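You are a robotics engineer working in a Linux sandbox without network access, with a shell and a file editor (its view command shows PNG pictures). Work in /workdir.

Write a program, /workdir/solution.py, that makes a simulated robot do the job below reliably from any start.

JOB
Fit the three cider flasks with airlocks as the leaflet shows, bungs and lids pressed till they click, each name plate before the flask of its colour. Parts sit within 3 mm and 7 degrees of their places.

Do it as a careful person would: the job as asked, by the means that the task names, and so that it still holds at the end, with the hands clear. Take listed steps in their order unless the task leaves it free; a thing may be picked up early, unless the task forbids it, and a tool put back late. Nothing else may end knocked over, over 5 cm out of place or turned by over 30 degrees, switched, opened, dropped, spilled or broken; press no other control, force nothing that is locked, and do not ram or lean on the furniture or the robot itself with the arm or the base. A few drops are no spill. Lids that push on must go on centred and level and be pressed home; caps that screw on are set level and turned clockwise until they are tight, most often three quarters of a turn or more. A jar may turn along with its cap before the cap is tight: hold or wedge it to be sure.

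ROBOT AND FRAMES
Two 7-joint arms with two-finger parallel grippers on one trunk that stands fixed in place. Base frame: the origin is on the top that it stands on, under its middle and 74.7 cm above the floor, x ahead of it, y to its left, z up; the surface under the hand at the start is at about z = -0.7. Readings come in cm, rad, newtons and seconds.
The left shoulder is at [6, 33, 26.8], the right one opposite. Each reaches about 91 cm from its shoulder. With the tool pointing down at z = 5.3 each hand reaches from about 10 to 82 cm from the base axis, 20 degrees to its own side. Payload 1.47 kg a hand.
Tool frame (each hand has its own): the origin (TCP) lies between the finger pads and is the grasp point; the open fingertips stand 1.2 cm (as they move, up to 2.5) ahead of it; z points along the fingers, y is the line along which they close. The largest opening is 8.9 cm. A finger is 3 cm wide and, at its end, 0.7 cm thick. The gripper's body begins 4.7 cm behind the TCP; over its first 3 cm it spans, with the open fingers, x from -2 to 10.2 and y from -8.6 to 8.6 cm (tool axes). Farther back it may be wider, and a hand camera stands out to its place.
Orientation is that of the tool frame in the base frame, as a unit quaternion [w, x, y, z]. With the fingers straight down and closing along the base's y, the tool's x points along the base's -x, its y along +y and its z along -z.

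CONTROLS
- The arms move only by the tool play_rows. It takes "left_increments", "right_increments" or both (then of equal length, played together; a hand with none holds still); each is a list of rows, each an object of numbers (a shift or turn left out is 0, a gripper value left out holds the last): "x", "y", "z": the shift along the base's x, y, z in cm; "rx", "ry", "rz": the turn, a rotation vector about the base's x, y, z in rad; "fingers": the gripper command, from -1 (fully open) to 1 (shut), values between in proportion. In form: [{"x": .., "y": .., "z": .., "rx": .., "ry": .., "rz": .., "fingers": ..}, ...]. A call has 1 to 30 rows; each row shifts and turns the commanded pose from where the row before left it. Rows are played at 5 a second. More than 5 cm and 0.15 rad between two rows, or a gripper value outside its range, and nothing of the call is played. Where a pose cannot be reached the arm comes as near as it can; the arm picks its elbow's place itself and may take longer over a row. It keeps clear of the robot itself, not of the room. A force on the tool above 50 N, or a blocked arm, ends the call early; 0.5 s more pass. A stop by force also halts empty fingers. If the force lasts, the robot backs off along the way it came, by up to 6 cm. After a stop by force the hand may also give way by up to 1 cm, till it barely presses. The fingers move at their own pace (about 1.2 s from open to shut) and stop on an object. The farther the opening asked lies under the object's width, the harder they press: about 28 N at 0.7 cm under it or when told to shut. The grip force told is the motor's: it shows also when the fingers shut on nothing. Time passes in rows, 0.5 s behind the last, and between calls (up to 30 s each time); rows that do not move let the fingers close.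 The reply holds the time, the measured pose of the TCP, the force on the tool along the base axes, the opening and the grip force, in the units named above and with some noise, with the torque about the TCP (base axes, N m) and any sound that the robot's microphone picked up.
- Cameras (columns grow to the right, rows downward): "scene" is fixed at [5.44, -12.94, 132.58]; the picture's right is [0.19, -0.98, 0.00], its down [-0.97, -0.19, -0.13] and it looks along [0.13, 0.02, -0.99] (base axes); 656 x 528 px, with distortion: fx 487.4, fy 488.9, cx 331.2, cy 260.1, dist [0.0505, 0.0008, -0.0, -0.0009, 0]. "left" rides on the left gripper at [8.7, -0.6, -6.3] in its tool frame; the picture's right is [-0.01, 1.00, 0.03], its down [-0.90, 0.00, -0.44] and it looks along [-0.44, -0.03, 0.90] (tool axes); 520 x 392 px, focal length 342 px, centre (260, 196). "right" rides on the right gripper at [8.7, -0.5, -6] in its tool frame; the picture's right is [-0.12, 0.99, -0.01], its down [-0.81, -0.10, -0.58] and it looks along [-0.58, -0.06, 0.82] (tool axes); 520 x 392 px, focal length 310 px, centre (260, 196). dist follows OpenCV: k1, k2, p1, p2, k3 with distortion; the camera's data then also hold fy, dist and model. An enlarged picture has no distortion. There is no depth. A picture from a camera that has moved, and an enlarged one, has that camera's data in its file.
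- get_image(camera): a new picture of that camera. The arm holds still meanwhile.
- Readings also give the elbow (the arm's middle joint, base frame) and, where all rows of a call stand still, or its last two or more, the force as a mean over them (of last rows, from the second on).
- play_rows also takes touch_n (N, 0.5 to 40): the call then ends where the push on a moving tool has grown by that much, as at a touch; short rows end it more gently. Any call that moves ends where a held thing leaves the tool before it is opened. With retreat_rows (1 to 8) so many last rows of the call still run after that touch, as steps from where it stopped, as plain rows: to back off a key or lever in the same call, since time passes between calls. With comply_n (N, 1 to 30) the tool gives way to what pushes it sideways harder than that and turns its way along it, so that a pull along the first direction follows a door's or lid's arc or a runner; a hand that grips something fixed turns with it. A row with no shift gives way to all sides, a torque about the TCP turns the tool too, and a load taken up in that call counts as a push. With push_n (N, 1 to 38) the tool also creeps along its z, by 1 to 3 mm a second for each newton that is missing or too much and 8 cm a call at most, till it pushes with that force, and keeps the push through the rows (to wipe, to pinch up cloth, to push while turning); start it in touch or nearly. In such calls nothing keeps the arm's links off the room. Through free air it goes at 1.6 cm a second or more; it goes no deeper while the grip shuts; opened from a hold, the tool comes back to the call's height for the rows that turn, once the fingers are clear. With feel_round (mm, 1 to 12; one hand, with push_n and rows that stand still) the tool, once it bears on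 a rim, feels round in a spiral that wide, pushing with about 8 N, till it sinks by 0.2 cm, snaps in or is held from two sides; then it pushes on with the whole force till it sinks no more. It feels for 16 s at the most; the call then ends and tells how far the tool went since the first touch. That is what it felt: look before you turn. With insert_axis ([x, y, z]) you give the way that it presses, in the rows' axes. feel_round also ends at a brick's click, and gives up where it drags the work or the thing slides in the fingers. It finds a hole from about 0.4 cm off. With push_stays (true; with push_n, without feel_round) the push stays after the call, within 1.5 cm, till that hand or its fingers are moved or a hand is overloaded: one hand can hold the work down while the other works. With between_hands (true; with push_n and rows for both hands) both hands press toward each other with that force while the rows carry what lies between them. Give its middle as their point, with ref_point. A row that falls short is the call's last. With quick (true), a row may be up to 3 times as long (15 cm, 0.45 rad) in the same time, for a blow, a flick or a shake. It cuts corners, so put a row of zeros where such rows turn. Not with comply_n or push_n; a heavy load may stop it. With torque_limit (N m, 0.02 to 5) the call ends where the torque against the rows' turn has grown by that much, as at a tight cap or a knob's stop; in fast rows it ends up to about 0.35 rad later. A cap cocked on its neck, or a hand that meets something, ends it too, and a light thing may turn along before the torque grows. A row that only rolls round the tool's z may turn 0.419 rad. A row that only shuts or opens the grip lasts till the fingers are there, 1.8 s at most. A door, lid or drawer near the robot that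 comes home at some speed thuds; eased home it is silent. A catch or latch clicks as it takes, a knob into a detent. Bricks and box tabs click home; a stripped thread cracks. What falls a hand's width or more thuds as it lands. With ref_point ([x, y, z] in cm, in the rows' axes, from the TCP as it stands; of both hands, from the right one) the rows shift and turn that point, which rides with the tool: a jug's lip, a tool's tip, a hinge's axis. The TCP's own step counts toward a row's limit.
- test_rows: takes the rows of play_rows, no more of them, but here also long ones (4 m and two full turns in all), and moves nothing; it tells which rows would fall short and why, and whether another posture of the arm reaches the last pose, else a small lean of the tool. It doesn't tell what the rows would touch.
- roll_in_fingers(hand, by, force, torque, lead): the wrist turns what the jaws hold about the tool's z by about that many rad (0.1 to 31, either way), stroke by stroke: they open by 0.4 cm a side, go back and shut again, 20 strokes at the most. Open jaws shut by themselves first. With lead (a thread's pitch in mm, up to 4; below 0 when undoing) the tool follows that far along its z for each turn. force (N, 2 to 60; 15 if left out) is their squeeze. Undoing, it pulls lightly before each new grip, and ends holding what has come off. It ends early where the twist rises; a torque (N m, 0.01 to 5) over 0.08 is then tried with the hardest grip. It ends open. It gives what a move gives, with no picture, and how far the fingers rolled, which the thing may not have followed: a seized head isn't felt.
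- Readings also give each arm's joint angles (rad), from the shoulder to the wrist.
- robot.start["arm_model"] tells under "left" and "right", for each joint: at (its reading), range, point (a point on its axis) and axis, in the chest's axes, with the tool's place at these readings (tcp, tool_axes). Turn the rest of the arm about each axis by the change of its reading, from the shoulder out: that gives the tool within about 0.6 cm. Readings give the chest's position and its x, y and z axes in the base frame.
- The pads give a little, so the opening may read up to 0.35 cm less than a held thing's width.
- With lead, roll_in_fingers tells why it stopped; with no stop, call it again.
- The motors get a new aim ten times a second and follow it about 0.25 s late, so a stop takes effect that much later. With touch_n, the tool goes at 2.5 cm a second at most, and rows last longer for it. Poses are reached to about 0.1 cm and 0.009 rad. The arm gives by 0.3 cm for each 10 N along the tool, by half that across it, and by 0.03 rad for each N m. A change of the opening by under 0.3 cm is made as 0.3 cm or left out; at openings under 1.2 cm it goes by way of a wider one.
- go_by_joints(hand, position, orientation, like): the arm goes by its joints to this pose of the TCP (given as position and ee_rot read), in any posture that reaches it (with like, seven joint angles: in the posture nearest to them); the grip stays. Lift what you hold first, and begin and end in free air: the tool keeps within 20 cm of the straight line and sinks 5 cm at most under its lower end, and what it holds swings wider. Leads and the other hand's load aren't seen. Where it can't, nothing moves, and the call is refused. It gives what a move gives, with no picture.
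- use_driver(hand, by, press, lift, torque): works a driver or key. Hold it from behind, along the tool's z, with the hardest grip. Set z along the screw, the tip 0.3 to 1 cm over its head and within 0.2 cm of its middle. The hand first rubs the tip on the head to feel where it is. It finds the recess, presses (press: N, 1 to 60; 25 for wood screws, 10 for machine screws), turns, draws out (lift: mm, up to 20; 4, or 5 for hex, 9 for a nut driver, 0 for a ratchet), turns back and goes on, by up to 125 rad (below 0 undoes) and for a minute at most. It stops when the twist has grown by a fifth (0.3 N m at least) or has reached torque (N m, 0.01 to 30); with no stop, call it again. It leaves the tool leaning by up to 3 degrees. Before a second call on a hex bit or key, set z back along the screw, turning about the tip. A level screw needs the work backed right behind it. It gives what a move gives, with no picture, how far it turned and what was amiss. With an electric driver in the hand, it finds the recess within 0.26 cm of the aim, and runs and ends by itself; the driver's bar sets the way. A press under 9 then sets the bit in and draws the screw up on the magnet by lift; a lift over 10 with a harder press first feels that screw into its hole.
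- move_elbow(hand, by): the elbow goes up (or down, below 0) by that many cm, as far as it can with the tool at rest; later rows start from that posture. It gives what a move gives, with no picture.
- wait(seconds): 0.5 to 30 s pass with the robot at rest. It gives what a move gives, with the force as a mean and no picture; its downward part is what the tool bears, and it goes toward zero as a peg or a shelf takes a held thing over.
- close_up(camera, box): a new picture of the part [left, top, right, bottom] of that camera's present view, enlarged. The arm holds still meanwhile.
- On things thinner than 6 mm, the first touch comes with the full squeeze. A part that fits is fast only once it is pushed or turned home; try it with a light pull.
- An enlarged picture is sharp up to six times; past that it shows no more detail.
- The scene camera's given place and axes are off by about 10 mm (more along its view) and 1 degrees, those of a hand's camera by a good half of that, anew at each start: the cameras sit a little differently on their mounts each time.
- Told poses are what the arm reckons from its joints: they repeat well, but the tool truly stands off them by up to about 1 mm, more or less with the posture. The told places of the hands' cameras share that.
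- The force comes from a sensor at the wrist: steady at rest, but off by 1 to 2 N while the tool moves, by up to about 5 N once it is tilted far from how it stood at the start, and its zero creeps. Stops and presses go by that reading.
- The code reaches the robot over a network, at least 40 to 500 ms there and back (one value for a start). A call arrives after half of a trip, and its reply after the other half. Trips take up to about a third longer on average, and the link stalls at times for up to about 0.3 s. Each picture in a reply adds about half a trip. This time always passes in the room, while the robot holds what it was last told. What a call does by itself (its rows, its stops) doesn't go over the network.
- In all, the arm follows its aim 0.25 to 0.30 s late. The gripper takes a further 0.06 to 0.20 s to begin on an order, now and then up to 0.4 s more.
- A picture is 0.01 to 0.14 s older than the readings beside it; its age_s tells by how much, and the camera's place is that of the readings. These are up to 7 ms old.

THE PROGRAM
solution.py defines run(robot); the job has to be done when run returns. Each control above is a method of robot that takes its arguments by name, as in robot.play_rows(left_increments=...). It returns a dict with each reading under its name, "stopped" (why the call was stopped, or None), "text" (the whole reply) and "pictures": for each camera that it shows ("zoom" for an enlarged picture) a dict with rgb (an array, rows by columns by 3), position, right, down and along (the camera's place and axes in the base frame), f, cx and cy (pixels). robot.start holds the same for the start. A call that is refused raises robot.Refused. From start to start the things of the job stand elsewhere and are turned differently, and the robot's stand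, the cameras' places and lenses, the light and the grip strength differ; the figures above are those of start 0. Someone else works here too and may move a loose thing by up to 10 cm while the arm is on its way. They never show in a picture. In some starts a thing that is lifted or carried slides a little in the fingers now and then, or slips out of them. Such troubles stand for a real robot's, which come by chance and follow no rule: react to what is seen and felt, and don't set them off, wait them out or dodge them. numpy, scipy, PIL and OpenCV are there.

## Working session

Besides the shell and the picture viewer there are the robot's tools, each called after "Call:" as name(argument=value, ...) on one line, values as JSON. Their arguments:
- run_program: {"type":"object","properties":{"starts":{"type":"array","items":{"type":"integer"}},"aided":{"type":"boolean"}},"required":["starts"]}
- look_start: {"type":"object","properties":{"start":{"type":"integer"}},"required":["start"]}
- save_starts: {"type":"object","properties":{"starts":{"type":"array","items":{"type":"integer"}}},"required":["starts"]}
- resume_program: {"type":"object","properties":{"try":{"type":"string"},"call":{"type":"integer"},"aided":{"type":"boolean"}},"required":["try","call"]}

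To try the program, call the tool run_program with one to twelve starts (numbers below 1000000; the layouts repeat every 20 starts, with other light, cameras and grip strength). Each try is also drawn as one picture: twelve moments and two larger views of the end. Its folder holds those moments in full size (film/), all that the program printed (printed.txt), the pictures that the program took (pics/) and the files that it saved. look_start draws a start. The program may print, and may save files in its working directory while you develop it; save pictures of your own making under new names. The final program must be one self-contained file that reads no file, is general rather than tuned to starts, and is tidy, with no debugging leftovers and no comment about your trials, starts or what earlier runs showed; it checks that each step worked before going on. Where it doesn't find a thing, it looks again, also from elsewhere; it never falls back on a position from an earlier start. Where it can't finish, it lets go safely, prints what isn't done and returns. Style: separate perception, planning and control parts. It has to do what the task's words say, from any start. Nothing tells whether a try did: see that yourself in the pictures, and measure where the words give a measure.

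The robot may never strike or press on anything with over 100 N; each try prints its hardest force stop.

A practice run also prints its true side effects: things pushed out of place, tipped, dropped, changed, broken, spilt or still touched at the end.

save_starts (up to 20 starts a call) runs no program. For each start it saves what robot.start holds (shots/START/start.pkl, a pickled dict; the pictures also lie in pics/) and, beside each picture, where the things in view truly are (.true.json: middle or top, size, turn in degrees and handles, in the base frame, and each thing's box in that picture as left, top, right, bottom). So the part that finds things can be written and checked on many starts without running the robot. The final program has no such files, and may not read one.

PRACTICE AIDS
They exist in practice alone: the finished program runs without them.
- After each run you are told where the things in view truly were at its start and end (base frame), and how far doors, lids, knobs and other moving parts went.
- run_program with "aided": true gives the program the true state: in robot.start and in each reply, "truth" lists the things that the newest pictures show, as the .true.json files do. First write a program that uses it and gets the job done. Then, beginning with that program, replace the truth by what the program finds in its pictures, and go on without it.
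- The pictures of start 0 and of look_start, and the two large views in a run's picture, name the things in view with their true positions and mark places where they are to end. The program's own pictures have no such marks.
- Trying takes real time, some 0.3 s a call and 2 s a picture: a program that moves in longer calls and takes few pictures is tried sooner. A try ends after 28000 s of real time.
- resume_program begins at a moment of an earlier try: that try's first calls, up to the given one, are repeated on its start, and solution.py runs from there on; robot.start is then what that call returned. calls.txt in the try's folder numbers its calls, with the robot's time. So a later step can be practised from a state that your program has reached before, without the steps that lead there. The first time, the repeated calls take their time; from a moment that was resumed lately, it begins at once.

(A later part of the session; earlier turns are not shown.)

```bash
cd /workdir && cat src/27_parts* src/28_near*
```

```text
# ======================================================================================
# Perception: finding the parts
# ======================================================================================

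LEAST_LIKENESS = 0.2
GOOD_LIKENESS = 0.38
SURE_LIKENESS = 0.52


def on_bench(view, world):
    """The pixels that show the bench, or something on it that is not known yet."""
    rays = view.rays
    spots = view.eye + rays * ((world.table + 1 - view.eye[2]) / np.minimum(rays[..., 2:], -0.05))
    inside = world.over_bench(spots)
    return inside & view.uncovered([thing for thing in world.screens() if thing.shape is not BLOCK])


def colour_chances(view, world):
    """For each kind, the chance that a pixel has its colour and not that of the wood or of anything else."""
    def odds(tint, spread):
        return np.exp(-0.5 * length((tints - np.float32(tint)) / np.float32(spread)) ** 2)

    if view.chances is None:
        tints, bench = view.tints, on_bench(view, world)
        wood = np.median(tints[bench] if bench.mean() > 0.02 else tints.reshape(-1, 3), axis=0)
        against = odds(wood, (0.07, 0.1, 0.45)) + 0.02
        view.chances = {kind: 1 - against / (against + odds(kind.tint + wood * Z, kind.tint_spread)) for kind in KINDS}
    return view.chances


def likeness(part, views, world):
    """How well the views agree with a part's edges and colour, from 0 to 1."""
    if share_shown(part, views, world.things()) < 0.5:
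        return 0.0
    inside, beside = [[0.0]], [[0.0]]
    for view in views:
        chances, seen = colour_chances(view, world)[part.shape], view.uncovered([])
        rim = int(view.zoom(part)) + 2
        inside.append(chances[seen & view.silhouette([part])])
        beside.append(chances[seen & view.silhouette([part], rim) & ~view.silhouette([part], 1)])
    colour = np.concatenate(inside).mean() * ramp(np.concatenate(beside).mean(), 1.1, 0.3)
    return support(part, views, world.things()) * np.sqrt(colour)


def likely_spots(kind, views, masks, world):
    """Places over the bench where the views show a patch of a kind's colour."""
    frame, cells = shifted(MAP_CORNER + (world.table + 0.6 * kind.height) * Z), tuple(2 * MAP_SIZE)
    patches, weights = [], []
    for view, mask in zip(views, masks):
        plan = view.seen_from_above(colour_chances(view, world)[kind] * mask, frame, cells, 0.5)
        patches.append(np.maximum(cv2.GaussianBlur(plan, (0, 0), 3.0) - 1.5 * cv2.blur(plan, (25, 25)), 0))
        weights.append(view.seen_from_above(mask, frame, cells, 0.5))
    scores = mean_of_views(patches, weights) + 0.3 * np.max(patches, axis=0) - 0.04
    return [carried(frame, (column / 2, row / 2, 0)) for row, column in peaks_of(scores, 12, 9)]


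def attitudes(kind):
    """The ways in which a part can rest, in groups; the usual ones come first."""
    if kind.is_round:
        return [np.eye(4)], [turned(X, np.pi)], turned(Z, full_circle(10)) @ turned(X, np.pi / 2)
    return turned(Z, full_circle(9) / 2), turned(Z, full_circle(3) / 4) @ turned(X, -np.pi / 2)


def best_views(thing, views, world, share=0.6):
    """The three sharpest views that show a good share of a thing."""
    views = sorted(views, key=lambda view: -view.zoom(thing))
    showing = (view for view in views
               if view.shows(thing.corners).any() and share_shown(thing, [view], world.things()) > share)
    return list(itertools.islice(showing, 3))


def part_at(kind, spot, views, world):
    """The part of a kind that best explains what the views show near a spot, and its likeness."""
    def put(attitude):
        in_block = not kind.is_round and attitude[2, 2] > 0.5
        part = resting(kind, world.rack.scale, attitude, world.table + in_block * BLOCK_FLOOR)
        return replace(part, pose=shifted(spot * (1, 1, 0)) @ part.pose)

    views, best, score = best_views(put(np.eye(4)), views, world), None, 0.0
    for group in attitudes(kind) if views else ():
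        free = sliding(0.9, 0.2 if len(group) > 1 else 0.0)
        part, _ = best_fit([put(attitude) for attitude in group], views, world.things(), free, 1.0)
        like = likeness(part, views, world)
        if like > 1.3 * score:
            best, score = part, like
        if score > SURE_LIKENESS:
            break
    if best and not kind.is_round and not is_upright(best):
        best = name_upright(best, views)
    return best, score


def explained(part, others, views):
    """Whether most of what the views show of a part is accounted for by others."""
    bodies = [view.silhouette([part]) for view in views]
    shared = sum((body & view.silhouette(others)).sum() for body, view in zip(bodies, views))
    return shared >= 0.45 * np.sum(bodies)


def find_parts(kinds, views, world):
    """The parts of some kinds that the views show besides the known ones, each with its likeness, the surest first."""
    masks = [on_bench(view, world) for view in views]
    found, kept = {}, {}
    for kind in sorted(kinds, key=lambda kind: (not kind.is_round, kind is CUP)):
        for spot in likely_spots(kind, views, masks, world):
            if not any(like > SURE_LIKENESS and length(part.middle - spot) < 2.5 for part, like in found.items()):
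                part, like = part_at(kind, spot, views, world)
                if like > LEAST_LIKENESS:
                    found[part] = like
    for part in sorted(found, key=found.get, reverse=True):
        if not explained(part, [*kept, *world.parts(*KINDS)], best_views(part, views, world, 0.4)):
            kept[part] = found[part]
    return kept


def furniture_guesses(shape, views, world):
    """Poses in which the leaflet, the block or the rest might stand."""
    size, screens = world.rack.scale, world.screens()
    if shape is BLOCK:
        return [Thing(BLOCK, shifted((world.table - plate.pose[2, 3]) * Z) @ plate.pose @ shifted(slot * size * X), size)
                for plate in world.parts(*PLATES) if is_upright(plate) for slot in BLOCK_SLOTS]
    masks = [view.uncovered(screens) for view in views]
    if shape is LEAFLET:
        model = resting(LEAFLET, 1.0, world.rack.pose, world.table)
        guesses = outline_matches(model, views, masks, np.radians(np.arange(-30, 31, 3)))
    else:
        models = [resting(REST, size, turned(X, roll), world.table) for roll in (0, np.pi / 2)]
        guesses = itertools.chain(*zip(*(outline_matches(model, views, masks) for model in models)))
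    return [guess for guess in guesses if world.over_bench(0.7 * guess.corners + 0.3 * guess.middle).all()][:10]


def find_furniture(shape, views, world):
    """The best match for the leaflet, the block or the rest, with its likeness; a single sight counts less."""
    found = {}
    for guess in furniture_guesses(shape, views, world):
        if seen := best_views(guess, views, world, 0.3 if shape is LEAFLET else 0.5):
            thing, score = best_fit([guess], seen, world.screens(), sliding(1.2, 0.05, 0.1, 0.04 * (shape is LEAFLET)), 1.5)
            if all(other.distance(thing.corners).min() > -1 and thing.distance(other.corners).min() > -1 for other in world.screens()):
                found[thing] = score * (0.7 if shape is LEAFLET or len(seen) == 1 else 1.0)
    return dict(sorted(found.items(), key=lambda pair: -pair[1])[:1])


def name_upright(plate, views):
    """A lying plate, turned about its middle so that its name reads the right way up."""
    face = np.mgrid[-1.9:2:0.1, 0:1, -1.9:2:0.1].reshape(3, -1).T
    ink = np.zeros(len(face))
    for view in views:
        points = plate.to_world(face + plate.shape.middle) + 0.4 * Z
        colours = sampled(view.rgb, view.project(points)[None])[0]
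        ink += length(colours - np.median(colours, axis=0))
    spins = turned(Y, full_circle(4))
    heights = face @ spins[:, :3, 2].T + plate.shape.middle[2]
    spin = spins[np.argmax(ink @ ramp(np.abs(heights - NAME_HEIGHT), 0.9, 0.3))]
    middle = plate.scale * plate.shape.middle
    return replace(plate, pose=plate.pose @ shifted(middle) @ spin @ shifted(-middle))


def take_stock(world, views):
    """Adds to the world what the views surely show. Returns the doubtful things, each with its likeness."""
    doubtful = {}
    for shapes in ([LEAFLET], KINDS, [BLOCK], [REST]):
        if wanted := [shape for shape in shapes if world.missing(shape)]:
            found = find_parts(wanted, views, world) if shapes is KINDS else find_furniture(*wanted, views, world)
            for thing, like in found.items():
                if like < GOOD_LIKENESS:
                    doubtful[thing] = like
                elif world.missing(thing.shape):
                    world.loose.append(thing)
    return {thing: like for thing, like in doubtful.items() if world.missing(thing.shape)}


# ======================================================================================
# Perception: close looks
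# ======================================================================================


def follow_up(world, view):
    """Corrects the loose things by a fresh view, and forgets those that it shows to be gone."""
    for thing in sorted(world.loose, key=view.zoom, reverse=True):
        if view.zoom(thing) > 6 and share_shown(thing, [view], world.screens()) > 0.45:
            is_part = thing.shape in KINDS
            can_turn = not (is_part and thing.shape.is_round and abs(thing.pose[2, 2]) > 0.8)
            seen, score = best_fit([thing], [view], world.screens(), sliding(0.4, 0.25 / thing.radius * can_turn))
            score = likeness(seen, [view], world) if is_part else score
            if score < LEAST_LIKENESS:
                world.lose(thing)
            elif is_part:
                thing.pose = seen.pose


def find_held(part, view):
    """A part in the fingers, which may have slid or swung from where it was taken."""
    x, y, z = view.tool[:3, :3].T
    across = unit(np.cross(y, part.middle - view.eye))
    steady, score = best_fit([part], [view], (), freedom([0.15 * across, 0.1 * y], 0.002 * np.eye(3)))
    slid, slid_score = best_fit([part], [view], (), freedom([0.6 * x, 0.1 * y, 0.6 * z], [0.2 * y]))
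    return slid if slid_score > 1.25 * score else steady


def assembly(world):
    """The rack and what has been fitted to it, as one thing."""
    solids, marks = list(RACK.solids), list(RACK.marks)
    for (kind, flask) in world.fitted:
        frame = shifted((FLASK_XS[flask], *kind.seat))
        solids += [replace(solid, frame=frame @ solid.frame, spacing=solid.spacing * (kind is not BELL)) for solid in kind.solids]
        marks += [carried_edges(frame, mark) for mark in kind.marks if kind is not BELL]
    return replace(world.rack, shape=Shape("assembly", solids, marks))


def find_seated(seat, view, world):
    """The part that a view shows at or next to a seat, or None."""
    offset = rack_offset(view, world, [seat])
    part, _ = best_fit([replace(seat, pose=offset @ seat.pose)], [view], world.screens(), sliding(0.25))
    return replace(part, pose=inverse(offset) @ part.pose) if likeness(part, [view], world) > LEAST_LIKENESS else None


def rack_offset(view, world, screens):
    """The motion that takes the rack from where it is thought to be to where a view shows it."""
    whole = assembly(world)
    return fit(whole, [view], screens, freedom(0.2 * np.eye(3), 0.004 * np.eye(3))).pose @ inverse(whole.pose)
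```

```bash
cd /workdir && cat src/30_planning*
```

```text
# ======================================================================================
# Planning: free space and the ways through it
# ======================================================================================

CRUISE_LEVEL = 31.0  # over the table; nothing on it is taller, and all long moves stay above it
CRUISE_SLACK = 0.3  # how far from their limits the joints stay in long moves
WORK_SLACK = 0.12
LOOK_BACK = 9.5  # how far the hand stands off to see past its fingers
HAND_MARGIN = 0.25
LINK_MARGIN = 1.5
SELF_MARGIN = 2.5  # the robot stops an arm that comes nearer to itself
FAR = 5.0  # clearances are not told apart beyond this


def gaps(spheres, others):
    """The least distance between two sets of spheres, for each of many pairs of sets."""
    here, there = spheres[..., :3], others[..., :3]
    squares = (length(here) ** 2)[..., None] + (length(there) ** 2)[..., None, :]
    apart = np.sqrt(np.maximum(squares - 2 * here @ np.swapaxes(there, -1, -2), 0))
    return (apart - spheres[..., 3:] - others[..., None, :, 3]).min(axis=(-1, -2))


def lookout(arm, heading, pitch):
    """A high, compact posture, turned inward by heading, its camera tipped outward by pitch."""
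    shoulder, elbow = -0.1, 1.0
    wrist = np.pi - shoulder - elbow - np.radians(pitch) + np.arcsin(arm.mount[0, 2])
    return np.array([np.radians(heading), shoulder, 0, elbow, 0, wrist, 0])


@dataclass(eq=False)
class Visit:
    """A way down from cruise level: by a pose to look from, and one straight above the goal."""

    arm: Arm
    entry_posture: np.ndarray
    goal_posture: np.ndarray
    entry: np.ndarray
    look: np.ndarray
    above: np.ndarray
    goal: np.ndarray
    cost: float

    def moved(self, motion):
        return replace(self, look=motion @ self.look, above=motion @ self.above, goal=motion @ self.goal)


class Space:
    """The room that one arm has, with its fingers at one or more openings and perhaps a load."""

    def __init__(self, world, arm, other_arm, openings, load=None, ignore=()):
        self.arm, self.table, self.things = arm, world.table, world.things(but=ignore)
        self.hand = np.vstack([hand_spheres(opening, arm.mount) for opening in np.atleast_1d(openings)])
        self.load = np.pad(load.corners, ((0, 0), (0, 1))) if load else np.empty((0, 4))
        self.load = self.load[::1 + len(self.load) // 30]
        self.robot = np.vstack([MAST - (0, 0, 0, SELF_MARGIN - LINK_MARGIN), other_arm])
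        self.things += [Thing(ARM_GUARD, thing.pose) for thing in self.things if thing.shape is ARM_FOOT]

    def from_things(self, spheres):
        centres, radii = spheres[..., :3].reshape(-1, 3), spheres[..., 3].ravel()
        clear = np.full(len(centres), FAR)
        for thing in self.things:
            near = np.flatnonzero(length(centres - thing.middle) < thing.radius + radii + FAR)
            if len(near):
                clear[near] = np.minimum(clear[near], thing.distance(centres[near]) - radii[near])
        return clear.reshape(spheres.shape[:-1]).min(axis=-1, initial=FAR)

    def height(self, spheres):
        return (spheres[..., 2] - spheres[..., 3]).min(axis=-1) - self.table

    def hand_room(self, tools):
        """The clearance that the hand has to spare at each tool pose."""
        hand = carried_spheres(tools, self.hand)
        return np.minimum(self.from_things(hand) - HAND_MARGIN, FAR * self.height(hand))

    def laden_hand(self, tools):
        return carried_spheres(tools, np.vstack([self.hand, self.load]))

    def laden_room(self, tools):
        return self.from_things(self.laden_hand(tools)) - HAND_MARGIN

    def arm_room(self, postures):
        """The clearance that the links have to spare, and the whole arm from the robot itself."""
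        links, hand = self.arm.link_spheres(postures), self.laden_hand(self.arm.tool_at(postures))
        joints = np.concatenate([[joint] * len(row) for joint, row in LINKS])
        moving = links[:, joints > 0]
        own = np.min([gaps(hand, links[:, joints < 5]), gaps(links[:, joints > 3], links[:, joints < 2]),
                      gaps(hand, self.robot), gaps(moving, self.robot)], axis=0)
        return np.minimum(own - SELF_MARGIN, np.minimum(self.from_things(moving), self.height(moving)) - LINK_MARGIN)

    def cruise_room(self, postures):
        """As arm_room, for a hand and forearm that also have to stay above the cruise level."""
        forearm = self.arm.link_spheres(postures)[:, -11:]
        outer = np.concatenate([self.laden_hand(self.arm.tool_at(postures)), forearm], axis=1)
        return np.min([self.arm_room(postures) - 1.0, self.from_things(outer) - LINK_MARGIN,
                       self.height(outer) - CRUISE_LEVEL], axis=0)

    def effort(self, postures, start):
        """How awkward each posture is, and how far from a start."""
        travel = np.abs(postures - start) @ (0.25, 0.15, 0.25, 0.1, 0.2, 0.1, 0.08)
        twist = 0.3 * np.abs(postures[:, [2, 4]]).sum(axis=1) + 3 * ramp(postures[:, 1], -0.7, -1.4)
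        strain = ramp(self.arm.slack(postures), 0.7, 0.0) + 2 * ramp(postures[:, 3], 1.0, 0.4)
        return travel + twist + strain + sum(4 * ramp(length(postures - bad), 0.9, 0.3) for bad in self.arm.shunned)

    def stand_offs(self, tools, distance):
        """For each tool pose, one farther back along the fingers, swerving if need be, and the room on the way."""
        backs, room = tools.copy(), np.full(len(tools), -FAR)
        for swerve in (0, 0.3 * Y, -0.3 * Y, 0.4 * X, -0.4 * X):
            tight = np.flatnonzero(room < 0.5)
            if len(tight):
                ends = tools[tight] @ shifted(distance * (swerve - Z))
                gained = self.laden_room(np.linspace(tools[tight], ends, 6)[1:]).min(axis=0)
                better = gained > room[tight] + 0.1
                backs[tight[better]], room[tight[better]] = ends[better], gained[better]
        return backs, room

    def visit(self, tools, lift, start):
        """The easiest visit to any of some tool poses, or None."""
        tools = tools[self.hand_room(tools) > 0]
        if not len(tools):
            return None
        aboves = shifted(lift * Z) @ tools
        looks, room = self.stand_offs(aboves, LOOK_BACK - lift)
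        room = np.minimum(room, self.hand_room(np.linspace(tools, aboves, 3)).min(axis=0))
        free = np.flatnonzero(room > 0)
        postures, index = self.arm.solve(tools[free], swivels=16)
        index = free[index]
        costs = self.effort(postures, start) + ramp(room, 1.0, 0.0)[index]
        order = np.argsort(costs)[:150]
        order = order[(self.arm.slack(postures[order]) > WORK_SLACK) & (self.arm_room(postures[order]) > 0)]
        for _ in range(min(len(order), 6)):
            best, which = order[0], index[order[0]]
            way_out = self.way_out(postures[best], tools[which], aboves[which], looks[which])
            if way_out:
                entry, posture = way_out
                cost = (costs[best] + self.effort(posture[None], start)[0]) / 2
                return Visit(self.arm, posture, postures[best], entry, looks[which], aboves[which], tools[which], cost)
            order = order[length(postures[order] - postures[best]) > 0.5]
            if not len(order):
                break
        return None

    def followed(self, posture, poses):
        """The posture at the end of a row of tool poses, if the arm has room all along it."""
        postures = self.arm.follow(posture, poses)
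        if postures is None or self.arm.slack(postures).min() < WORK_SLACK or self.arm_room(postures).min() < 0:
            return None
        return postures[-1] if np.abs(np.diff([posture, *postures], axis=0)).max() < 0.4 else None

    def way_out(self, posture, goal, above, look):
        """A tool pose at cruise level that straight moves lead to from a goal, and the posture there."""
        posture = self.followed(posture, straight_line(goal, above, 3.0) + straight_line(above, look, 3.0))
        if posture is None:
            return None
        outward = unit((look[:3, 3] - self.arm.shoulder) * (1, 1, 0))
        rise = max(CRUISE_LEVEL + 1.0 - self.height(self.laden_hand(look)), 0.0)
        for out, aside in ((0, 0), (-10, 0), (12, 0), (-20, 0), (22, 0), (8, 20), (8, -20), (-8, 28), (-8, -28)):
            entry = shifted(out * outward + aside * np.cross(Z, outward) + rise * Z) @ look
            poses = np.array(straight_line(look, entry, 3.0))
            if self.laden_room(poses).min() > HAND_MARGIN:
                end = self.followed(posture, poses)
                if end is not None and self.cruises(end[None])[0]:
                    return entry, end
        return None

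    def cruises(self, postures):
        """Whether each posture is fit to begin or end a long move."""
        easy = (self.arm.slack(postures) > CRUISE_SLACK) & (postures[:, 1] > -1.1) & (postures[:, 3] > 0.6)
        return easy & (self.cruise_room(postures) > 0)

    def viewpoints(self, target, direction, distance, upward=np.zeros(3)):
        """Postures at cruise level, best first, from which the camera sees a target.

        They are near the wanted direction and distance, with the picture's top towards upward.
        """
        dome = [np.cos(lean) * Z + np.sin(lean) * level_direction(full_circle(10)) for lean in (0.2, 0.5, 0.8)]
        rays = np.vstack([unit(direction + 1e-3), *dome])
        eyes = target + distance * np.vstack([rays, 1.25 * rays])
        blocked = np.any([thing.hides(target, eyes) & (thing.distance(target[None]) > 1) for thing in self.things], 0)
        x, y, z = unit(target - eyes).T
        aimed = shifted(eyes) @ turned(Z, np.arctan2(y, x)) @ turned(Y, np.arccos(z))
        cameras = (aimed[:, None] @ turned(Z, full_circle(12))).reshape(-1, 4, 4)
        tools = cameras @ inverse(self.arm.mount)
        astray = 5 * length(rays - rays[0])
        costs = np.repeat(np.concatenate([astray, astray + 0.6]) + 3 * blocked, 12)
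        costs += cameras[:, :3, 1] @ upward + 2 * ramp(tools[:, 2, 2], -0.7, 0.0)
        costs += 10 * (self.height(self.laden_hand(tools)) < CRUISE_LEVEL)
        postures, index = self.arm.solve(tools, swivels=8)
        postures = postures[np.argsort(costs[index] + self.effort(postures, self.arm.posture))[:400]]
        postures = postures[self.cruises(postures)]
        eyes = (self.arm.tool_at(postures) @ self.arm.mount)[:, :3, 3]
        sights = np.insert(np.linspace(eyes, target, 12, axis=1)[:, 3:], 3, 4.0, axis=2)
        hidden = np.minimum(gaps(sights, self.arm.link_spheres(postures)), gaps(sights, self.robot)) < 0
        return postures[np.argsort(hidden, kind="stable")]

    def route(self, start, goal):
        """Postures from start to goal with free joint motions between them, or None."""
        needed = min(0.0, self.cruise_room(np.array([start, goal])).min() - 0.2)
        chance = np.random.default_rng(0)
        middle, tucked = (start + goal) / 2, lookout(self.arm, 0, -15)
        tucked[[0, 6]] = middle[[0, 6]]
        detours = [tucked + spread * chance.normal(size=7) for spread in np.linspace(0, 0.6, 40)]
        for vias in [[], [(middle + tucked) / 2]] + [[via] for via in detours if self.arm.slack(via) > CRUISE_SLACK]:
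            legs = list(itertools.pairwise([start, *vias, goal]))
            sweeps = [np.linspace(a, b, 2 + int(np.abs(b - a).max() / 0.08)) for a, b in legs]
            if all(self.cruise_room(sweep).min() >= needed for sweep in sweeps):
                return [stop for a, b in legs for stop in self.stops(a, b)]
        return None

    def stops(self, start, goal):
        """Cuts a joint motion into pieces in which the tool stays near the straight line."""
        shares = np.linspace(0, 1, 9)
        for count in range(1, 8):
            stops = np.linspace(start, goal, count + 1)
            track = self.arm.tool_at(np.linspace(stops[:-1], stops[1:], len(shares)))[..., :3, 3]
            chord = track[0] + shares[:, None, None] * (track[-1] - track[0])
            sag = np.minimum(track[0], track[-1])[:, 2] - track[..., 2]
            if length(track - chord).max() < 14 and sag.max() < 3:
                break
        return list(stops[1:])


def parking(world, arm):
    """The lookout that is turned as far outward as the wall allows."""
    postures = np.array([lookout(arm, heading, -15) for heading in range(50, -81, -10)])
    room = Space(world, arm, MAST, FULL_OPENING).cruise_room(postures)
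    best = np.argmax(np.minimum(room, 0))
    return postures[best + np.cumprod(room[best + 1:] > 0).sum()]


def working_space(world, arms, arm, openings, **details):
    """The room that an arm has while the other one is parked."""
    other = arms[arm is arms[0]]
    return Space(world, arm, other.spheres(other.parking), openings, **details)


# ======================================================================================
# Planning: grasps and transfers
# ======================================================================================

PICK_PLAY = 1.3  # how much wider than a part the fingers open to come down on it
PLACE_PLAY = 0.7  # and to leave it


@dataclass(eq=False)
class Grasp:
    """A tool pose in the frame of a part, and the part's width there."""

    pose: np.ndarray
    width: float
    cost: float


@dataclass(eq=False)
class Transfer:
    """How one arm takes a part to its seat or, if there is none, to another place on the bench."""

    part: Thing
    grasp: Grasp
    pick: Visit
    place: Visit
    seat: Thing = None

    @property
    def cost(self):
        return self.grasp.cost + self.pick.cost + self.place.cost


def is_upright(part):
    return part.pose[2, 2] > 0.8


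def grasps(part):
    """Ways to hold a part, the tool leaning about the line along which it closes; the easiest come first.

    They come from the part's top, unless it stands on that.
    """
    kind, found = part.shape, []
    frame, grips = np.eye(4), kind.grips
    if part.pose[2, 2] < -0.5:
        widest = kind.solids[0].corners
        frame = shifted(kind.height * part.scale * Z) @ turned(X, np.pi)
        grips = [Grip(np.ptp(widest[:, 0]), kind.height - widest[:, 2].max() + 0.3, np.pi / 2)]
    tilts = np.radians(np.linspace(-90, 90, 13 if kind.is_round else 25))
    underneath = part.middle[2] - part.corners[:, 2].min() - HAND_MARGIN
    reaches = [FAR] if abs(part.pose[2, 2]) > 0.5 else {underneath, min(underneath, 0.6)}
    for grip, tilt, reach in itertools.product(grips, tilts, reaches):
        lean, width = abs(tilt), grip.width * part.scale
        corner = np.array([PAD_WIDTH * (2 * lean / np.pi - 0.5) - grip.aside, 0, grip.low * part.scale])
        if reach < FAR:
            corner[0] = min(corner[0], reach - PAD_WIDTH * np.cos(lean))
            corner[2] += min(corner[0], 0) * np.tan(lean)
        tip = (corner + PAD_WIDTH / 2 * np.array([np.cos(lean), 0, np.sin(lean)])) * (np.sign(tilt), 1, 1)
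        pose = turned(Z, grip.spin) @ shifted(tip) @ turned(Y, np.pi - tilt) @ shifted(-fingertip(width) * Z)
        cost = 0.5 * lean + 1.2 * lean ** 2 + max(tilt, 0) + 0.4 * (grip.low - grips[0].low) + 0.1 * grip.aside + (reach < underneath)
        found.append(Grasp(frame @ pose, width, cost))
    return sorted(found, key=lambda grasp: grasp.cost)


def spun(part):
    """The poses that all put a part in the same place; in one of them its y is level."""
    if not part.shape.is_round:
        return part.pose @ turned(Z, full_circle(2))
    return part.pose @ turned(Z, np.arctan2(part.pose[2, 1], part.pose[2, 0]) + full_circle(24))


class Planner:
    """Plans how one part is moved."""

    def __init__(self, world, arms, part):
        self.world, self.arms, self.part = world, arms, part

    def visit(self, arm, grasp, poses, play, lift, start):
        load = replace(self.part, pose=inverse(grasp.pose))
        space = working_space(self.world, self.arms, arm, (grasp.width, grasp.width + play), load=load, ignore=[self.part])
        return space.visit(poses @ grasp.pose, lift, start)

    def pick(self, arm, grasp, poses):
        on_table = self.part.corners[:, 2].min() < self.world.table + 1 and self.part.shape.is_round
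        return self.visit(arm, grasp, poses, PICK_PLAY, 0.8 + (0 if on_table else self.part.shape.depth), arm.posture)

    def place(self, arm, grasp, poses, start):
        return self.visit(arm, grasp, poses, PLACE_PLAY, self.part.shape.depth + 1.3, start)

    def transfer(self, poses):
        """The easiest way to take the part to any of some poses in one grasp, or None."""
        best = None
        for grasp, arm in itertools.product(grasps(self.part), self.arms):
            if best and grasp.cost + 1.0 > best.cost:
                break
            pick = self.pick(arm, grasp, spun(self.part))
            place = pick and self.place(arm, grasp, poses, pick.entry_posture)
            if place and (not best or grasp.cost + pick.cost + place.cost < best.cost):
                best = Transfer(self.part, grasp, pick, place)
        return best

    def to_seat(self, seat):
        transfer = self.transfer(shifted(seat.shape.let_go * Z) @ spun(seat))
        return transfer and replace(transfer, seat=seat)

    def seating_grasps(self, seat):
        """The easiest few arms and grasps with which the part could be put into a seat."""
        poses = shifted(seat.shape.let_go * Z) @ spun(seat)
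        able = ((arm, grasp) for grasp in grasps(seat) for arm in self.arms if self.place(arm, grasp, poses, arm.posture))
        return list(itertools.islice(able, 3))

    def free_spots(self):
        """Roomy places on the bench within easy reach, the best first."""
        spots = self.world.bench_grid(4.0).reshape(-1, 3)
        room = np.min([thing.distance(spots) for thing in self.world.things(but=[self.part])] + [length(spots) - 10], axis=0)
        reaches = np.array([length((spots - arm.shoulder)[:, :2]) for arm in self.arms])
        awkward = ramp(reaches, 60, 85) + ramp(reaches, 35, 15)
        costs = 3 * ramp(room, 14, 4) + awkward.mean(axis=0) + 2 * awkward.min(axis=0) + length(spots - self.world.rack.middle) / 60
        for _ in range(8):
            best = spots[np.argmin(costs + 100 * (room < 6))]
            costs[length(spots - best) < 12] = np.inf
            yield best

    def to_bench(self, attitude, onward):
        """A transfer that rests the part on the bench so that one of some arms and grasps can take it on, or None."""
        if not any(self.pick(arm, grasp, spun(self.part)) for grasp in grasps(self.part) for arm in self.arms):
            return None
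        rested = resting(self.part.shape, self.part.scale, attitude, 0.0)
        for spot in self.free_spots():
            poses = shifted(spot) @ turned(Z, full_circle(12)) @ rested.pose
            handy = [any(self.pick(arm, grasp, pose[None]) for arm, grasp in onward) for pose in poses]
            if any(handy) and (transfer := self.transfer(np.vstack([spun(replace(rested, pose=pose))[::2] for pose in poses[handy]]))):
                return transfer
        return None

    def towards(self, seat):
        """The first transfer on the part's way to a seat, or None."""
        onward = self.seating_grasps(seat)
        lying = resting(seat.shape, seat.scale, turned(Y, np.pi / 2) if seat.shape.is_round else turned(X, -np.pi / 2), 0.0)
        righting = [(arm, grasp) for arm in self.arms for grasp in grasps(lying) if 0.6 < -grasp.pose[2, 2] < 0.8]
        return onward and (self.to_bench(np.eye(4), onward) or self.to_bench(lying.pose, righting))


def next_transfer(world, arms, seat):
    """What to move next so as to fill a seat: a part for it, straight or by way of the bench, or a part in its way."""
    def plans():
        yield from (Planner(world, arms, part).to_seat(seat) for part in parts)
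        yield from (Planner(world, arms, part).towards(seat) for part in parts)
        for part, other in itertools.product(parts, world.parts(*AIRLOCK)):
            if other is not part and length(other.middle - [part.middle, seat.middle]).min() < 15:
                unhindered = Planner(replace(world, loose=[thing for thing in world.loose if thing is not other]), arms, part)
                if unhindered.to_seat(seat) or unhindered.towards(seat):
                    yield Planner(world, arms, other).to_bench(np.eye(4), [(arm, grasps(other)[0]) for arm in arms])

    parts = sorted(world.parts(seat.shape), key=lambda part: world.rack.to_local(part.middle)[0])
    parts = [part for part in parts if length(part.middle - seat.middle) < 4] or parts
    return next(filter(None, plans()), None)
```

```bash
cd /workdir && cat src/40_control*
```

```text
# ======================================================================================
# Control: the arms and their cameras
# ======================================================================================

TOUCH = 4.0  # the least force that is told from the sensor's noise


class Setback(Exception):
    """A step did not work out; what comes next depends on what is then seen."""


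class Driver:
    """Moves one arm at a time, and keeps the other one out of its way."""

    def __init__(self, robot, world):
        self.robot, self.world = robot, world
        self.arms = [Arm(side, robot.start) for side in ("left", "right")]
        self.clicks = 0

    def other(self, arm):
        return self.arms[arm is self.arms[0]]

    def space(self, arm, opening, **details):
        return working_space(self.world, self.arms, arm, opening, **details)

    def call(self, control, **arguments):
        """Runs a control that moves, and takes in its readings."""
        try:
            reply = getattr(self.robot, control)(**arguments)
        except self.robot.Refused as refusal:
            raise Setback(f"{control} was refused: {refusal}") from refusal
        self.clicks += any(sound in str(reply.get("heard")) for sound in ("snap", "click"))
        for arm in self.arms:
            arm.read(reply)
        for arm in self.arms:
            if arm.load and not arm.is_gripping:
                lost, arm.load = replace(arm.load, pose=arm.tool @ arm.load.pose), None
                self.world.lose(lost)
                raise Setback(f"the {lost.shape.name} has left the fingers")
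        return reply

    def look(self, arm):
        picture = self.robot.get_image(camera=arm.side)["pictures"][arm.side]
        other = self.other(arm)
        return View(picture, arm, np.vstack([MAST, arm.link_spheres(arm.posture), other.spheres(other.posture)]))

    def play(self, arm, rows, **options):
        for first in range(0, len(rows), 30):
            reply = self.call("play_rows", **{f"{arm.side}_increments": rows[first:first + 30]}, **options)
            if reply["stopped"]:
                break
        return reply

    def set_fingers(self, arm, opening):
        self.play(arm, [{"fingers": float(np.clip(1 - 2 * opening / FULL_OPENING, -1, 1))}] * 2)

    def move(self, arm, goal, stride=3.0, **options):
        """Takes the tool straight to a pose. Returns whether nothing stopped it."""
        poses = [arm.tool, *straight_line(arm.tool, goal, stride)]
        steps = [np.concatenate(difference(*pair)).tolist() for pair in itertools.pairwise(poses)]
        rows = [dict(zip(("x", "y", "z", "rx", "ry", "rz"), step)) for step in steps]
        return not self.play(arm, rows, **options)["stopped"]

    def reach(self, arm, goal, gently=False):
        """Takes the tool through free air to a pose, and notes the way back."""
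        arm.way_back.append(arm.tool)
        for _ in range(3):
            unhindered = self.move(arm, goal, 0.5, touch_n=TOUCH) if gently else self.move(arm, goal)
            shift, turn = difference(arm.tool, goal)
            if length(shift) < 0.25 and length(turn) < 0.03:
                return
            gently = gently or not unhindered
        raise Setback(f"the {arm.side} hand is held up {length(shift):.1f} cm from its aim")

    def back_out(self, arm, keep=0):
        """Retraces the way by which the hand has come down, but for its first so many legs."""
        for goal in arm.way_back[keep:][::-1]:
            if not self.move(arm, goal):
                raise Setback(f"the {arm.side} hand is held up on its way back")
            arm.way_back.pop()

    def sink(self, arm, goal, force):
        """Goes down through a pose until a force is met. Returns how far above the pose the tool ends."""
        self.move(arm, shifted(-(0.5 + 0.07 * force) * Z) @ goal, 0.25, touch_n=force)
        return arm.tool[2, 3] - goal[2, 3]

    def travel(self, arm, posture):
        """Takes an arm to a posture by its joints, at cruise level."""
        self.back_out(arm)
        other = self.other(arm)
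        space = Space(self.world, arm, other.spheres(other.posture), arm.opening, arm.load)
        stops = space.route(arm.posture, posture)
        if stops is None:
            arm.shunned.append(posture)
            raise Setback(f"the {arm.side} arm has no free way")
        for stop in stops:
            tool = arm.tool_at(stop)
            x, y, z, w = Rotation.from_matrix(tool[:3, :3]).as_quat().tolist()
            reply = self.call("go_by_joints", hand=arm.side, position=tool[:3, 3].tolist(),
                              orientation=[w, x, y, z], like=stop.tolist())
            if reply["stopped"]:
                raise Setback(reply["stopped"])

    def park(self, arm):
        if arm.way_back or np.abs(arm.posture - arm.parking).max() > 0.3:
            self.travel(arm, arm.parking)

    def bring(self, arm, posture):
        self.park(self.other(arm))
        self.travel(arm, posture)

    def enter(self, visit):
        self.bring(visit.arm, visit.entry_posture)
        self.reach(visit.arm, visit.look)


# ======================================================================================
# Control: looking round
# ======================================================================================

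# Whence the rack is looked at: the bearing in its frame, the angle from the vertical, and the picture's top.
RACK_SIGHTS = np.radians([(0, 35, 90), (90, 40, 90), (180, 35, 90), (-90, 15, 0)])


class Scout:
    """Takes the pictures from which the world is known."""

    def __init__(self, driver):
        self.driver, self.world, self.arms = driver, driver.world, driver.arms

    def look_at(self, target, direction, distance, upward=np.zeros(3), arms=None):
        """A list with a view of a target by the handiest arm; it is empty if no arm can take one."""
        for arm in arms or sorted(self.arms, key=lambda arm: abs(length((target - arm.shoulder)[:2]) - 35)):
            for posture in self.driver.space(arm, arm.opening).viewpoints(target, direction, distance, upward)[:9:8]:
                with suppress(Setback):
                    self.driver.bring(arm, posture)
                    return [self.driver.look(arm)]
        return []

    def locate_rack(self):
        """Looks out from high up until the rack is found. Returns the views."""
        headings, views = {arm: min(arm.heading, 25) for arm in self.arms}, []
        for turn, pitch in ((0, -12), (35, -12), (0, -30), (0, 10), (70, -12)):
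            for arm in sorted(self.arms, key=lambda arm: -arm.tool[2, 3]):
                with suppress(Setback):
                    self.driver.bring(arm, lookout(arm, headings[arm] + turn, pitch))
                    arm.parking = arm.parking if turn else arm.posture
                    views.append(self.driver.look(arm))
            self.world.rack = views and find_rack(views, self.arms, self.world.fixtures)
            if self.world.rack:
                return views
        raise Setback("the rack is not to be seen")

    def study_rack(self, views, swerve):
        """Adds views from all round the rack, and calibrates the cameras on it."""
        rack = self.world.rack
        for arm in sorted(self.arms, key=lambda arm: -length(arm.shoulder - rack.middle)):
            for bearing, slant, top in RACK_SIGHTS:
                direction = np.cos(slant) * Z + np.sin(slant) * level_direction(bearing + swerve)
                direction, upward = np.array([direction, level_direction(top)]) @ rack.pose[:3, :3].T
                views += self.look_at(rack.middle, direction, 46, upward, [arm])
        self.world.rack = calibrate(rack, views, self.world.fixtures[:-1])

    def survey(self):
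        """Finds the rack and all that lies about. Returns the kind of name plate for each flask."""
        world = self.world
        world.fixtures = [Thing(ARM_FOOT, shifted(arm.shoulder * (1, 1, 0))) for arm in self.arms]
        world.fixtures.append(Thing(MAST_FOOT, np.eye(4)))
        views = self.locate_rack()
        world.fixtures.append(Thing(WALL, world.rack.pose))
        for arm in self.arms:
            arm.parking = parking(world, arm)
        for swerve in (0.0, 0.6, -0.6):
            self.study_rack(views, swerve)
            if plates := match_plates(views, world):
                self.search(views, FURNITURE)
                return plates
        raise Setback("the colours of the flasks can't be told apart")

    def search(self, views, furniture=()):
        """Looks over the bench until all parts, and any furniture asked for, are found or no place is left."""
        world, tried, doubtful = self.world, [], {}
        for count in range(16):
            doubtful = take_stock(world, views) if views else {}
            wants_parts = any(map(world.missing, KINDS))
            if not (wants_parts or world.losses or any(map(world.missing, furniture))):
                break
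            unsure = [thing.middle for thing in sorted(doubtful, key=doubtful.get, reverse=True)
                      if sum(length(thing.middle - spot) < 6 for spot in tried) < 1 + (thing.shape in KINDS)]
            if world.losses:
                target = world.losses.pop()
            else:
                unseen = least_seen(views, world, 2.5 if wants_parts else 1.0, tried)
                target = unsure[0] if unsure and (count % 3 < 2 or unseen is None) else unseen
            if target is None:
                break
            tried.append(target)
            away = unit((target - world.rack.middle) * (1, 1, 0))
            for view in self.look_at(target, Z + 0.2 * away + 0.3 * level_direction(2.4 * count), 46):
                views.append(view)
        for thing in sorted(doubtful, key=doubtful.get, reverse=True):
            if world.missing(thing.shape):
                world.loose.append(thing)


# ======================================================================================
# Control: moving the parts
# ======================================================================================

SEATING_PLAY = 0.35  # how far above its place a part may seem to stop and still be in it
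BELL_PLAY = 0.2  # how far off the middle a part that nothing centres may be left
HELD_PRESS = 28.0  # with more than this, a part slides in the fingers


class Fitter:
    """Carries out one transfer."""

    def __init__(self, driver, transfer):
        self.driver, self.world, self.transfer = driver, driver.world, transfer
        self.arm, self.kind, self.width = transfer.pick.arm, transfer.part.shape, transfer.grasp.width
        self.origin = transfer.pick

    def part_at(self, visit):
        """The part as it stands when the hand is at the goal of a visit."""
        return replace(self.transfer.part, pose=visit.goal @ inverse(self.transfer.grasp.pose))

    def has_room(self, visit, play):
        space = self.driver.space(self.arm, (self.width, self.width + play), ignore=[self.transfer.part])
        return space.hand_room(np.array([visit.above, visit.goal])).min() > -HAND_MARGIN

    def take(self):
        """Looks at the part from near by, and grips it."""
        driver, arm, part = self.driver, self.arm, self.transfer.part
        driver.back_out(arm)
        driver.set_fingers(arm, self.width + PICK_PLAY)
        driver.enter(self.origin)
        planned = replace(part)
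        follow_up(self.world, driver.look(arm))
        self.origin = visit = self.origin.moved(part.pose @ inverse(planned.pose))
        if self.world.losses or length(part.corners - planned.corners).max() > 1.2 or not self.has_room(visit, PICK_PLAY):
            raise Setback(f"the {self.kind.name} or something near it is not where it was seen")
        driver.move(arm, visit.look)
        driver.reach(arm, visit.above, gently=True)
        driver.reach(arm, visit.goal, gently=True)
        driver.set_fingers(arm, self.width - self.kind.squeeze)
        if not arm.is_gripping or abs(arm.opening - self.width) > 0.75:
            driver.set_fingers(arm, self.width + PICK_PLAY)
            raise Setback(f"the fingers have not closed on the {self.kind.name}")
        self.world.loose.remove(part)
        in_hand = inverse(arm.tool) @ self.part_at(visit).pose
        arm.load = replace(part, pose=shifted(-replace(part, pose=in_hand).middle * Y) @ in_hand)

    def line_up(self, planned, at_rack):
        """Brings the held part over its place, as the camera sees both. Returns the corrected visit."""
        driver, arm = self.driver, self.arm
        for _ in range(3):
            view = driver.look(arm)
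            held = find_held(replace(arm.load, pose=view.tool @ arm.load.pose), view)
            arm.load = replace(held, pose=inverse(view.tool) @ held.pose)
            offset = rack_offset(view, self.world, [held]) if at_rack else np.eye(4)
            goal = offset @ self.part_at(planned).pose @ inverse(arm.load.pose)
            visit = planned.moved(goal @ inverse(planned.goal))
            visit.above = shifted(planned.above[:3, 3] - planned.goal[:3, 3]) @ goal
            if at_rack and not self.has_room(visit, PLACE_PLAY):
                raise Setback(f"the {self.kind.name} sits too far askew in the fingers")
            shift, turn = difference(arm.tool, visit.above)
            driver.move(arm, visit.above, 1.0)
            if length(shift) < 0.4 and length(turn) < 0.05:
                break
        return visit

    def let_go(self):
        self.arm.load = None
        self.driver.set_fingers(self.arm, max(self.width, self.arm.opening) + PLACE_PLAY)

    def set_down(self, planned):
        """Rests the part on the bench, or in the place from which it was taken."""
        driver, arm = self.driver, self.arm
        driver.enter(planned)
        driver.reach(arm, planned.above, gently=True)
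        visit = self.line_up(planned, at_rack=False)
        arm.way_back.append(arm.tool)
        for _ in range(3):
            if driver.sink(arm, visit.goal, TOUCH) < SEATING_PLAY:
                break
        self.let_go()
        self.world.loose.append(self.part_at(planned))

    def insert(self, goal):
        """Lowers the held part into its place, feeling for it if need be. Returns whether it is in."""
        driver, arm = self.driver, self.arm
        if self.kind.let_go:
            return any(driver.move(arm, goal, 0.4, touch_n=TOUCH) and driver.move(arm, goal) for _ in range(2))
        for force in (TOUCH, 1.5 * TOUCH, 2 * TOUCH):
            if driver.sink(arm, goal, force) < SEATING_PLAY:
                return True
        driver.play(arm, [{}] * 10, push_n=min(self.kind.press + 2, HELD_PRESS), feel_round=5, insert_axis=[0, 0, -1])
        return arm.tool[2, 3] - goal[2, 3] < max(SEATING_PLAY, 0.4 * self.kind.depth)

    def press_home(self, visit):
        """Presses on the part's top with the fingertips. Returns how far above its place it ends."""
        driver, arm, part = self.driver, self.arm, self.transfer.seat
        opening, tool = max(self.width - 1.3, 0.0), arm.tool
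        corner = -PAD_WIDTH / 2 * np.clip(tool[2, 0] / 0.2, -1, 1)
        tip = carried(tool, (corner, 0, fingertip(opening)))
        tip[2] = Thing(finger_shape(opening), tool).corners[:, 2].min()
        touching = shifted(part.to_world(self.kind.height * Z) - tip) @ tool
        driver.move(arm, shifted((touching[2, 3] + 1.2 - tool[2, 3]) * Z) @ tool, 1.0)
        arm.way_back[2:] = [arm.tool]
        driver.set_fingers(arm, opening)
        driver.move(arm, shifted(1.2 * Z) @ touching)
        arm.way_back.append(arm.tool)
        height = driver.sink(arm, touching, TOUCH)
        return driver.sink(arm, touching, self.kind.press) if height > -0.55 else height

    def seat(self):
        """Puts the part into its seat and checks that it is home; if not, it counts as loose or lost again."""
        driver, arm, seat = self.driver, self.arm, self.transfer.seat
        driver.enter(self.transfer.place)
        driver.reach(arm, self.transfer.place.above)
        clicks = driver.clicks
        for _ in range(3):
            driver.back_out(arm, keep=2)
            visit = self.line_up(self.transfer.place, at_rack=True)
            arm.way_back.append(arm.tool)
            if self.insert(visit.goal) or self.kind.clicks and driver.clicks > clicks:
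                break
        else:
            raise Setback(f"the {self.kind.name} does not go into its place")
        if self.kind.clicks and driver.clicks == clicks:
            driver.sink(arm, arm.tool, HELD_PRESS)
        self.let_go()
        if self.kind.clicks and driver.clicks > clicks:
            return
        self.world.loose.append(part := replace(seat))
        if self.kind.press:
            height = self.press_home(visit)
            found = replace(seat, pose=shifted(height * Z) @ seat.pose) if height > -0.55 else None
            is_home = driver.clicks > clicks if self.kind.clicks else height < SEATING_PLAY
        else:
            driver.back_out(arm, keep=1)
            found = find_seated(seat, driver.look(arm), self.world)
            is_home = found and length(found.middle - seat.middle) < BELL_PLAY
        if not found:
            self.world.lose(part)
            raise Setback(f"the {self.kind.name} is not where it was left")
        if not is_home:
            part.pose = found.pose
            raise Setback(f"the {self.kind.name} is not home")
        self.world.loose.remove(part)


# ======================================================================================
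# Control: the job
# ======================================================================================

FLASK_ORDER = (1, 0, 2)  # the middle flask is the hardest to get at once the others are fitted
ATTEMPTS = 8


class Job:
    """Works through the leaflet's steps."""

    def __init__(self, robot):
        self.world = World()
        self.driver = Driver(robot, self.world)
        self.scout = Scout(self.driver)

    def attempt(self, kind, flask):
        """Makes one transfer towards filling a seat. Returns False if there is none to be made."""
        world, driver = self.world, self.driver
        if world.losses or not world.parts(kind):
            self.scout.search([])
        transfer = next_transfer(world, driver.arms, world.seat(kind, flask))
        if not transfer:
            return False
        fitter = Fitter(driver, transfer)
        try:
            fitter.take()
            if transfer.seat:
                fitter.seat()
                world.fitted[kind, flask] = transfer.seat
            else:
                fitter.set_down(transfer.place)
            driver.back_out(fitter.arm)
        except Setback as setback:
            print(f"Setback: {setback}.")
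            self.recover(fitter)
        return True

    def recover(self, fitter):
        """Puts back what is still held, and lifts the hand clear."""
        for _ in range(3):
            with suppress(Setback):
                if fitter.arm.load:
                    fitter.set_down(fitter.origin)
                self.driver.back_out(fitter.arm)
                return
        raise Setback(f"the {fitter.arm.side} hand can't be got clear")

    def fill(self, kind, flask):
        for _ in range(ATTEMPTS):
            if (kind, flask) in self.world.fitted or not self.attempt(kind, flask):
                break

    def work(self):
        plates = self.scout.survey()
        for flask in FLASK_ORDER:
            self.fill(plates[flask], flask)
        for step, kind in enumerate(AIRLOCK):
            for flask in FLASK_ORDER:
                if step == 0 or (AIRLOCK[step - 1], flask) in self.world.fitted:
                    self.fill(kind, flask)

    def report(self):
        undone = []
        for flask, where in enumerate(("left", "middle", "right")):
            for name, kinds in [("name plate", PLATES)] + [(kind.name, [kind]) for kind in AIRLOCK]:
                if not any((kind, flask) in self.world.fitted for kind in kinds):
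                    undone.append(f"the {name} of the {where} flask")
        print("Not done: " + ", ".join(undone) + "." if undone else "All three flasks are fitted.")


def run(robot):
    job = Job(robot)
    try:
        job.work()
    except Setback as setback:
        print(f"Giving up: {setback}.")
    job.report()
```

```bash
cd /workdir && cat dev/x_dev.py dev/trace_dev.py dev/rec.py dev/build.py dev/ed.py; ls dev runs
```

```text
_run = run
def run(robot):
    import sys; sys.path.insert(0,'/workdir/dev')
    from rec import Rec, watchdog
    import trace_dev
    watchdog(2400); robot=Rec(robot); trace_dev.install(globals(),robot)
    try: _run(robot)
    finally: robot.save()
"""prints what the program does; G = the program's globals"""
import numpy as np, time, functools, pickle
def install(G,robot):
    np.set_printoptions(suppress=True,precision=2,linewidth=200)
    Thing,Visit,diff=G['Thing'],G['Visit'],G['difference']
    def fmt(x):
        if isinstance(x,Thing): return f'{x.shape.name}@{x.middle}/{np.degrees(np.arccos(np.clip(x.pose[2,2],-1,1))):.0f}'
        if isinstance(x,G['Arm']): return x.side[0]
        if isinstance(x,Visit): return f'goal{x.goal[:3,3]}'
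        if isinstance(x,G['Transfer']): return f"{x.pick.arm.side} {fmt(x.part)} w{x.grasp.width:.1f} tilt {np.degrees(np.arccos(-x.pick.goal[2,2].clip(-1,1))):.0f}->{np.degrees(np.arccos(-x.place.goal[2,2].clip(-1,1))):.0f} seat {bool(x.seat)} q{x.pick.goal_posture} q{x.place.goal_posture}"
        if isinstance(x,G['Shape']): return x.name
        if isinstance(x,np.ndarray): return str(x[:3,3] if x.shape==(4,4) else x)
        if isinstance(x,float): return f'{x:.2f}'
        if isinstance(x,dict): return '{'+', '.join(f'{fmt(k)}:{fmt(v)}' for k,v in x.items())+'}'
        if isinstance(x,(list,tuple)): return '['+' '.join(filter(None,map(fmt,x)))+']'
        return str(x) if isinstance(x,(bool,int,str,np.bool_,type(None))) else ''
    def stamp(): return f'{len(robot.calls):4d} {robot.last["t"]:4.0f}'
    def wrap(owner,name,show=None):
        f=owner[name] if isinstance(owner,dict) else getattr(owner,name)
        def g(*a,**k):
            t=time.process_time(); r=f(*a,**k); t=time.process_time()-t
            print(stamp(),name,show(r,*a,**k) if show else fmt(r),f'({t:.0f}s)' if t>2 else '',flush=True); return r
        owner.__setitem__(name,g) if isinstance(owner,dict) else setattr(owner,name,g)
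    def truth(th):
        T=robot.log[-1].get('truth') or []
        T=[t for t in T if t['name'].endswith(th.shape.name)]
        if not T: return ''
        t=min(T,key=lambda t:np.linalg.norm(t['centre']-th.middle)); return f" err{th.middle-t['centre']}/{t['tilt']}"
    def dump(w,arms):
        s=lambda t:(t.shape.name,t.pose,t.scale)
        robot.worlds[len(robot.calls)]=dict(rack=s(w.rack),loose=[s(t) for t in w.loose],fitted=[(k.name,i) for k,i in w.fitted],mount={a.side:a.mount_error for a in arms})
    robot.worlds={}
    wrap(G,'find_rack'); wrap(G,'match_plates'); wrap(G,'calibrate',lambda r,l,V,s:f'{r.pose[:3,3]} {r.scale:.3f} {G["support"](r,V,s):.2f}')
    wrap(G,'take_stock',lambda r,w,V:f'views {len(V)} missing {[(s.name,w.missing(s)) for s in G["KINDS"]+G["FURNITURE"] if w.missing(s)]} doubt {fmt(r)}')
    wrap(G,'next_transfer',lambda r,w,arms,seat:(dump(w,arms),f'======== {fmt(r)}')[1])
    wrap(G,'follow_up',lambda r,w,v:(lambda p:f'{fmt(p)}{truth(p)} losses {fmt(w.losses)}')(max(w.parts(*G['KINDS']) or [w.rack],key=v.zoom)))
    wrap(G,'find_held',lambda r,p,v:f'moved {(r.middle-p.middle)@v.tool[:3,:3]} {np.degrees(np.linalg.norm(diff(p.pose,r.pose)[1])):.1f}deg{truth(r)}')
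    wrap(G,'rack_offset',lambda r,v,w,s:f'{G["carried"](r,s[0].middle)-s[0].middle}')
    wrap(G,'find_seated',lambda r,s,v,w:f'{r and r.middle-s.middle}{r and truth(r)}')
    wrap(G['Scout'],'look_at',lambda r,s,t,*a:f'{t} {[(v.arm.side,v.eye) for v in r]}')
    wrap(G['Driver'],'sink',lambda r,d,a,g,f:f'{f} -> {r:.2f} side {(a.tool-g)[:2,3]} clicks {d.clicks}')
    wrap(G['Driver'],'set_fingers',lambda r,d,a,o:f'{o:.2f} -> {a.opening:.2f} {robot.last[a.side+"_gripper_force"]}')
    for n in ('insert','press_home'): wrap(G['Fitter'],n,lambda r,f,*a:f'{fmt(r)} clicks {f.driver.clicks}')
import pickle, time, numpy as np, cv2
def watchdog(sec):
    import signal, faulthandler
    def h(*a): raise KeyboardInterrupt('watchdog')
    try: signal.signal(signal.SIGALRM,h); signal.alarm(int(sec))
    except ValueError: pass
    faulthandler.dump_traceback_later(sec+60,exit=True,file=open('watchdog.txt','w'))
class Rec:
    """records every call and reply"""
    def __init__(s,r): s.r=r; s.start=r.start; s.Refused=r.Refused; s.calls=[]; s.last=r.start; s.log=[]; s.wall=0; s.t0=time.time()
    def __getattr__(s,n):
        def f(**k):
            t=time.time()
            try: r=getattr(s.r,n)(**k)
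            except s.Refused as e:
                print('  # refused',n,e); s.calls.append((n,k,str(e))); raise
            finally: s.wall+=time.time()-t
            s.calls.append((n,k,r))
            if 'left_position' in r: s.last=r
            if n=='go_by_joints':
                q=np.array(r[k['hand']+'_joint angles'])
                if abs(q-k['like']).max()>0.12 or r['stopped']: print('  # joints off',len(s.calls),k['hand'],np.round(k['like'],2),q.round(2),r['stopped'])
            if n=='play_rows' and r['stopped'] and 'as was asked' not in r['stopped']: print('  # stop',len(s.calls),r['stopped'][:150])
            if r.get('heard'): print('  # heard',len(s.calls),r['heard'])
            for p in (r.get('pictures') or {}).values():
                s.log.append(dict(cam=k['camera'],tag=f'c{len(s.calls)}',pic=p,state={a:b for a,b in s.last.items() if a not in('pictures','text')},truth=r.get('truth')))
            return r
        return f
    def save(s):
        print(f'  # calls {len(s.calls)} pics {len(s.log)} sim {s.last["t"]:.0f} robot wall {s.wall:.0f} own {time.time()-s.t0-s.wall:.0f}')
        pickle.dump(dict(start=s.start,log=s.log,calls=s.calls,worlds=s.__dict__.get('worlds')),open('log.pkl','wb'))
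import glob,sys
src=''.join(open(f).read() for f in sorted(glob.glob('/workdir/src/*.py'))).rstrip()+'\n'
open('/workdir/dev/lib.py','w').write(src)
if len(sys.argv)>1:
    extra=''.join('\n\n'+open(f).read() for f in sys.argv[1:] if f!='final')
    open('/workdir/solution.py','w').write(src+extra)
compile(src,'lib','exec'); print(src.count('\n'),'lines')
def ed(f,*pairs):
    f='/workdir/src/'+f if '/' not in f else f; s=open(f).read()
    for a,b in zip(pairs[::2],pairs[1::2]):
        if isinstance(a,tuple):
            i=s.index(a[0]); j=s.index(a[1],i+1) if a[1] else len(s); s=s[:i]+b+s[j:]
        else:
            assert s.count(a)==1,(s.count(a),a); s=s.replace(a,b)
    open(f,'w').write(s)
dev:
__pycache__
ba.py
build.py
dims.py
dry.py
ed.py
find_test.py
furn_test.py
gbj.py
ims.py
kin0.py
lay.py
lib.py
mock.py
mont.py
off.py
par.sh
plan_test.py
plan_test2.py
rec.py
selfdata.py
show.py
trace_dev.py
why.py
x_calib.py
x_dev.py
x_mech.py
x_self.py
x_survey.py

runs:
002_start1
003_start1
003_start7
004_start39
005_start18
006_start18
007_start18
008_start33
008_start35
009_start18
010_start41
010_start42
010_start54
011_start74
012_start60
012_start61
012_start62
013_start63
013_start64
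013_start65
013_start66
013_start67
013_start68
013_start69
013_start70
013_start71
014_start72
014_start73
014_start75
014_start76
014_start77
014_start78
014_start79
014_start94
015_start98
016_start100
017_start98
```

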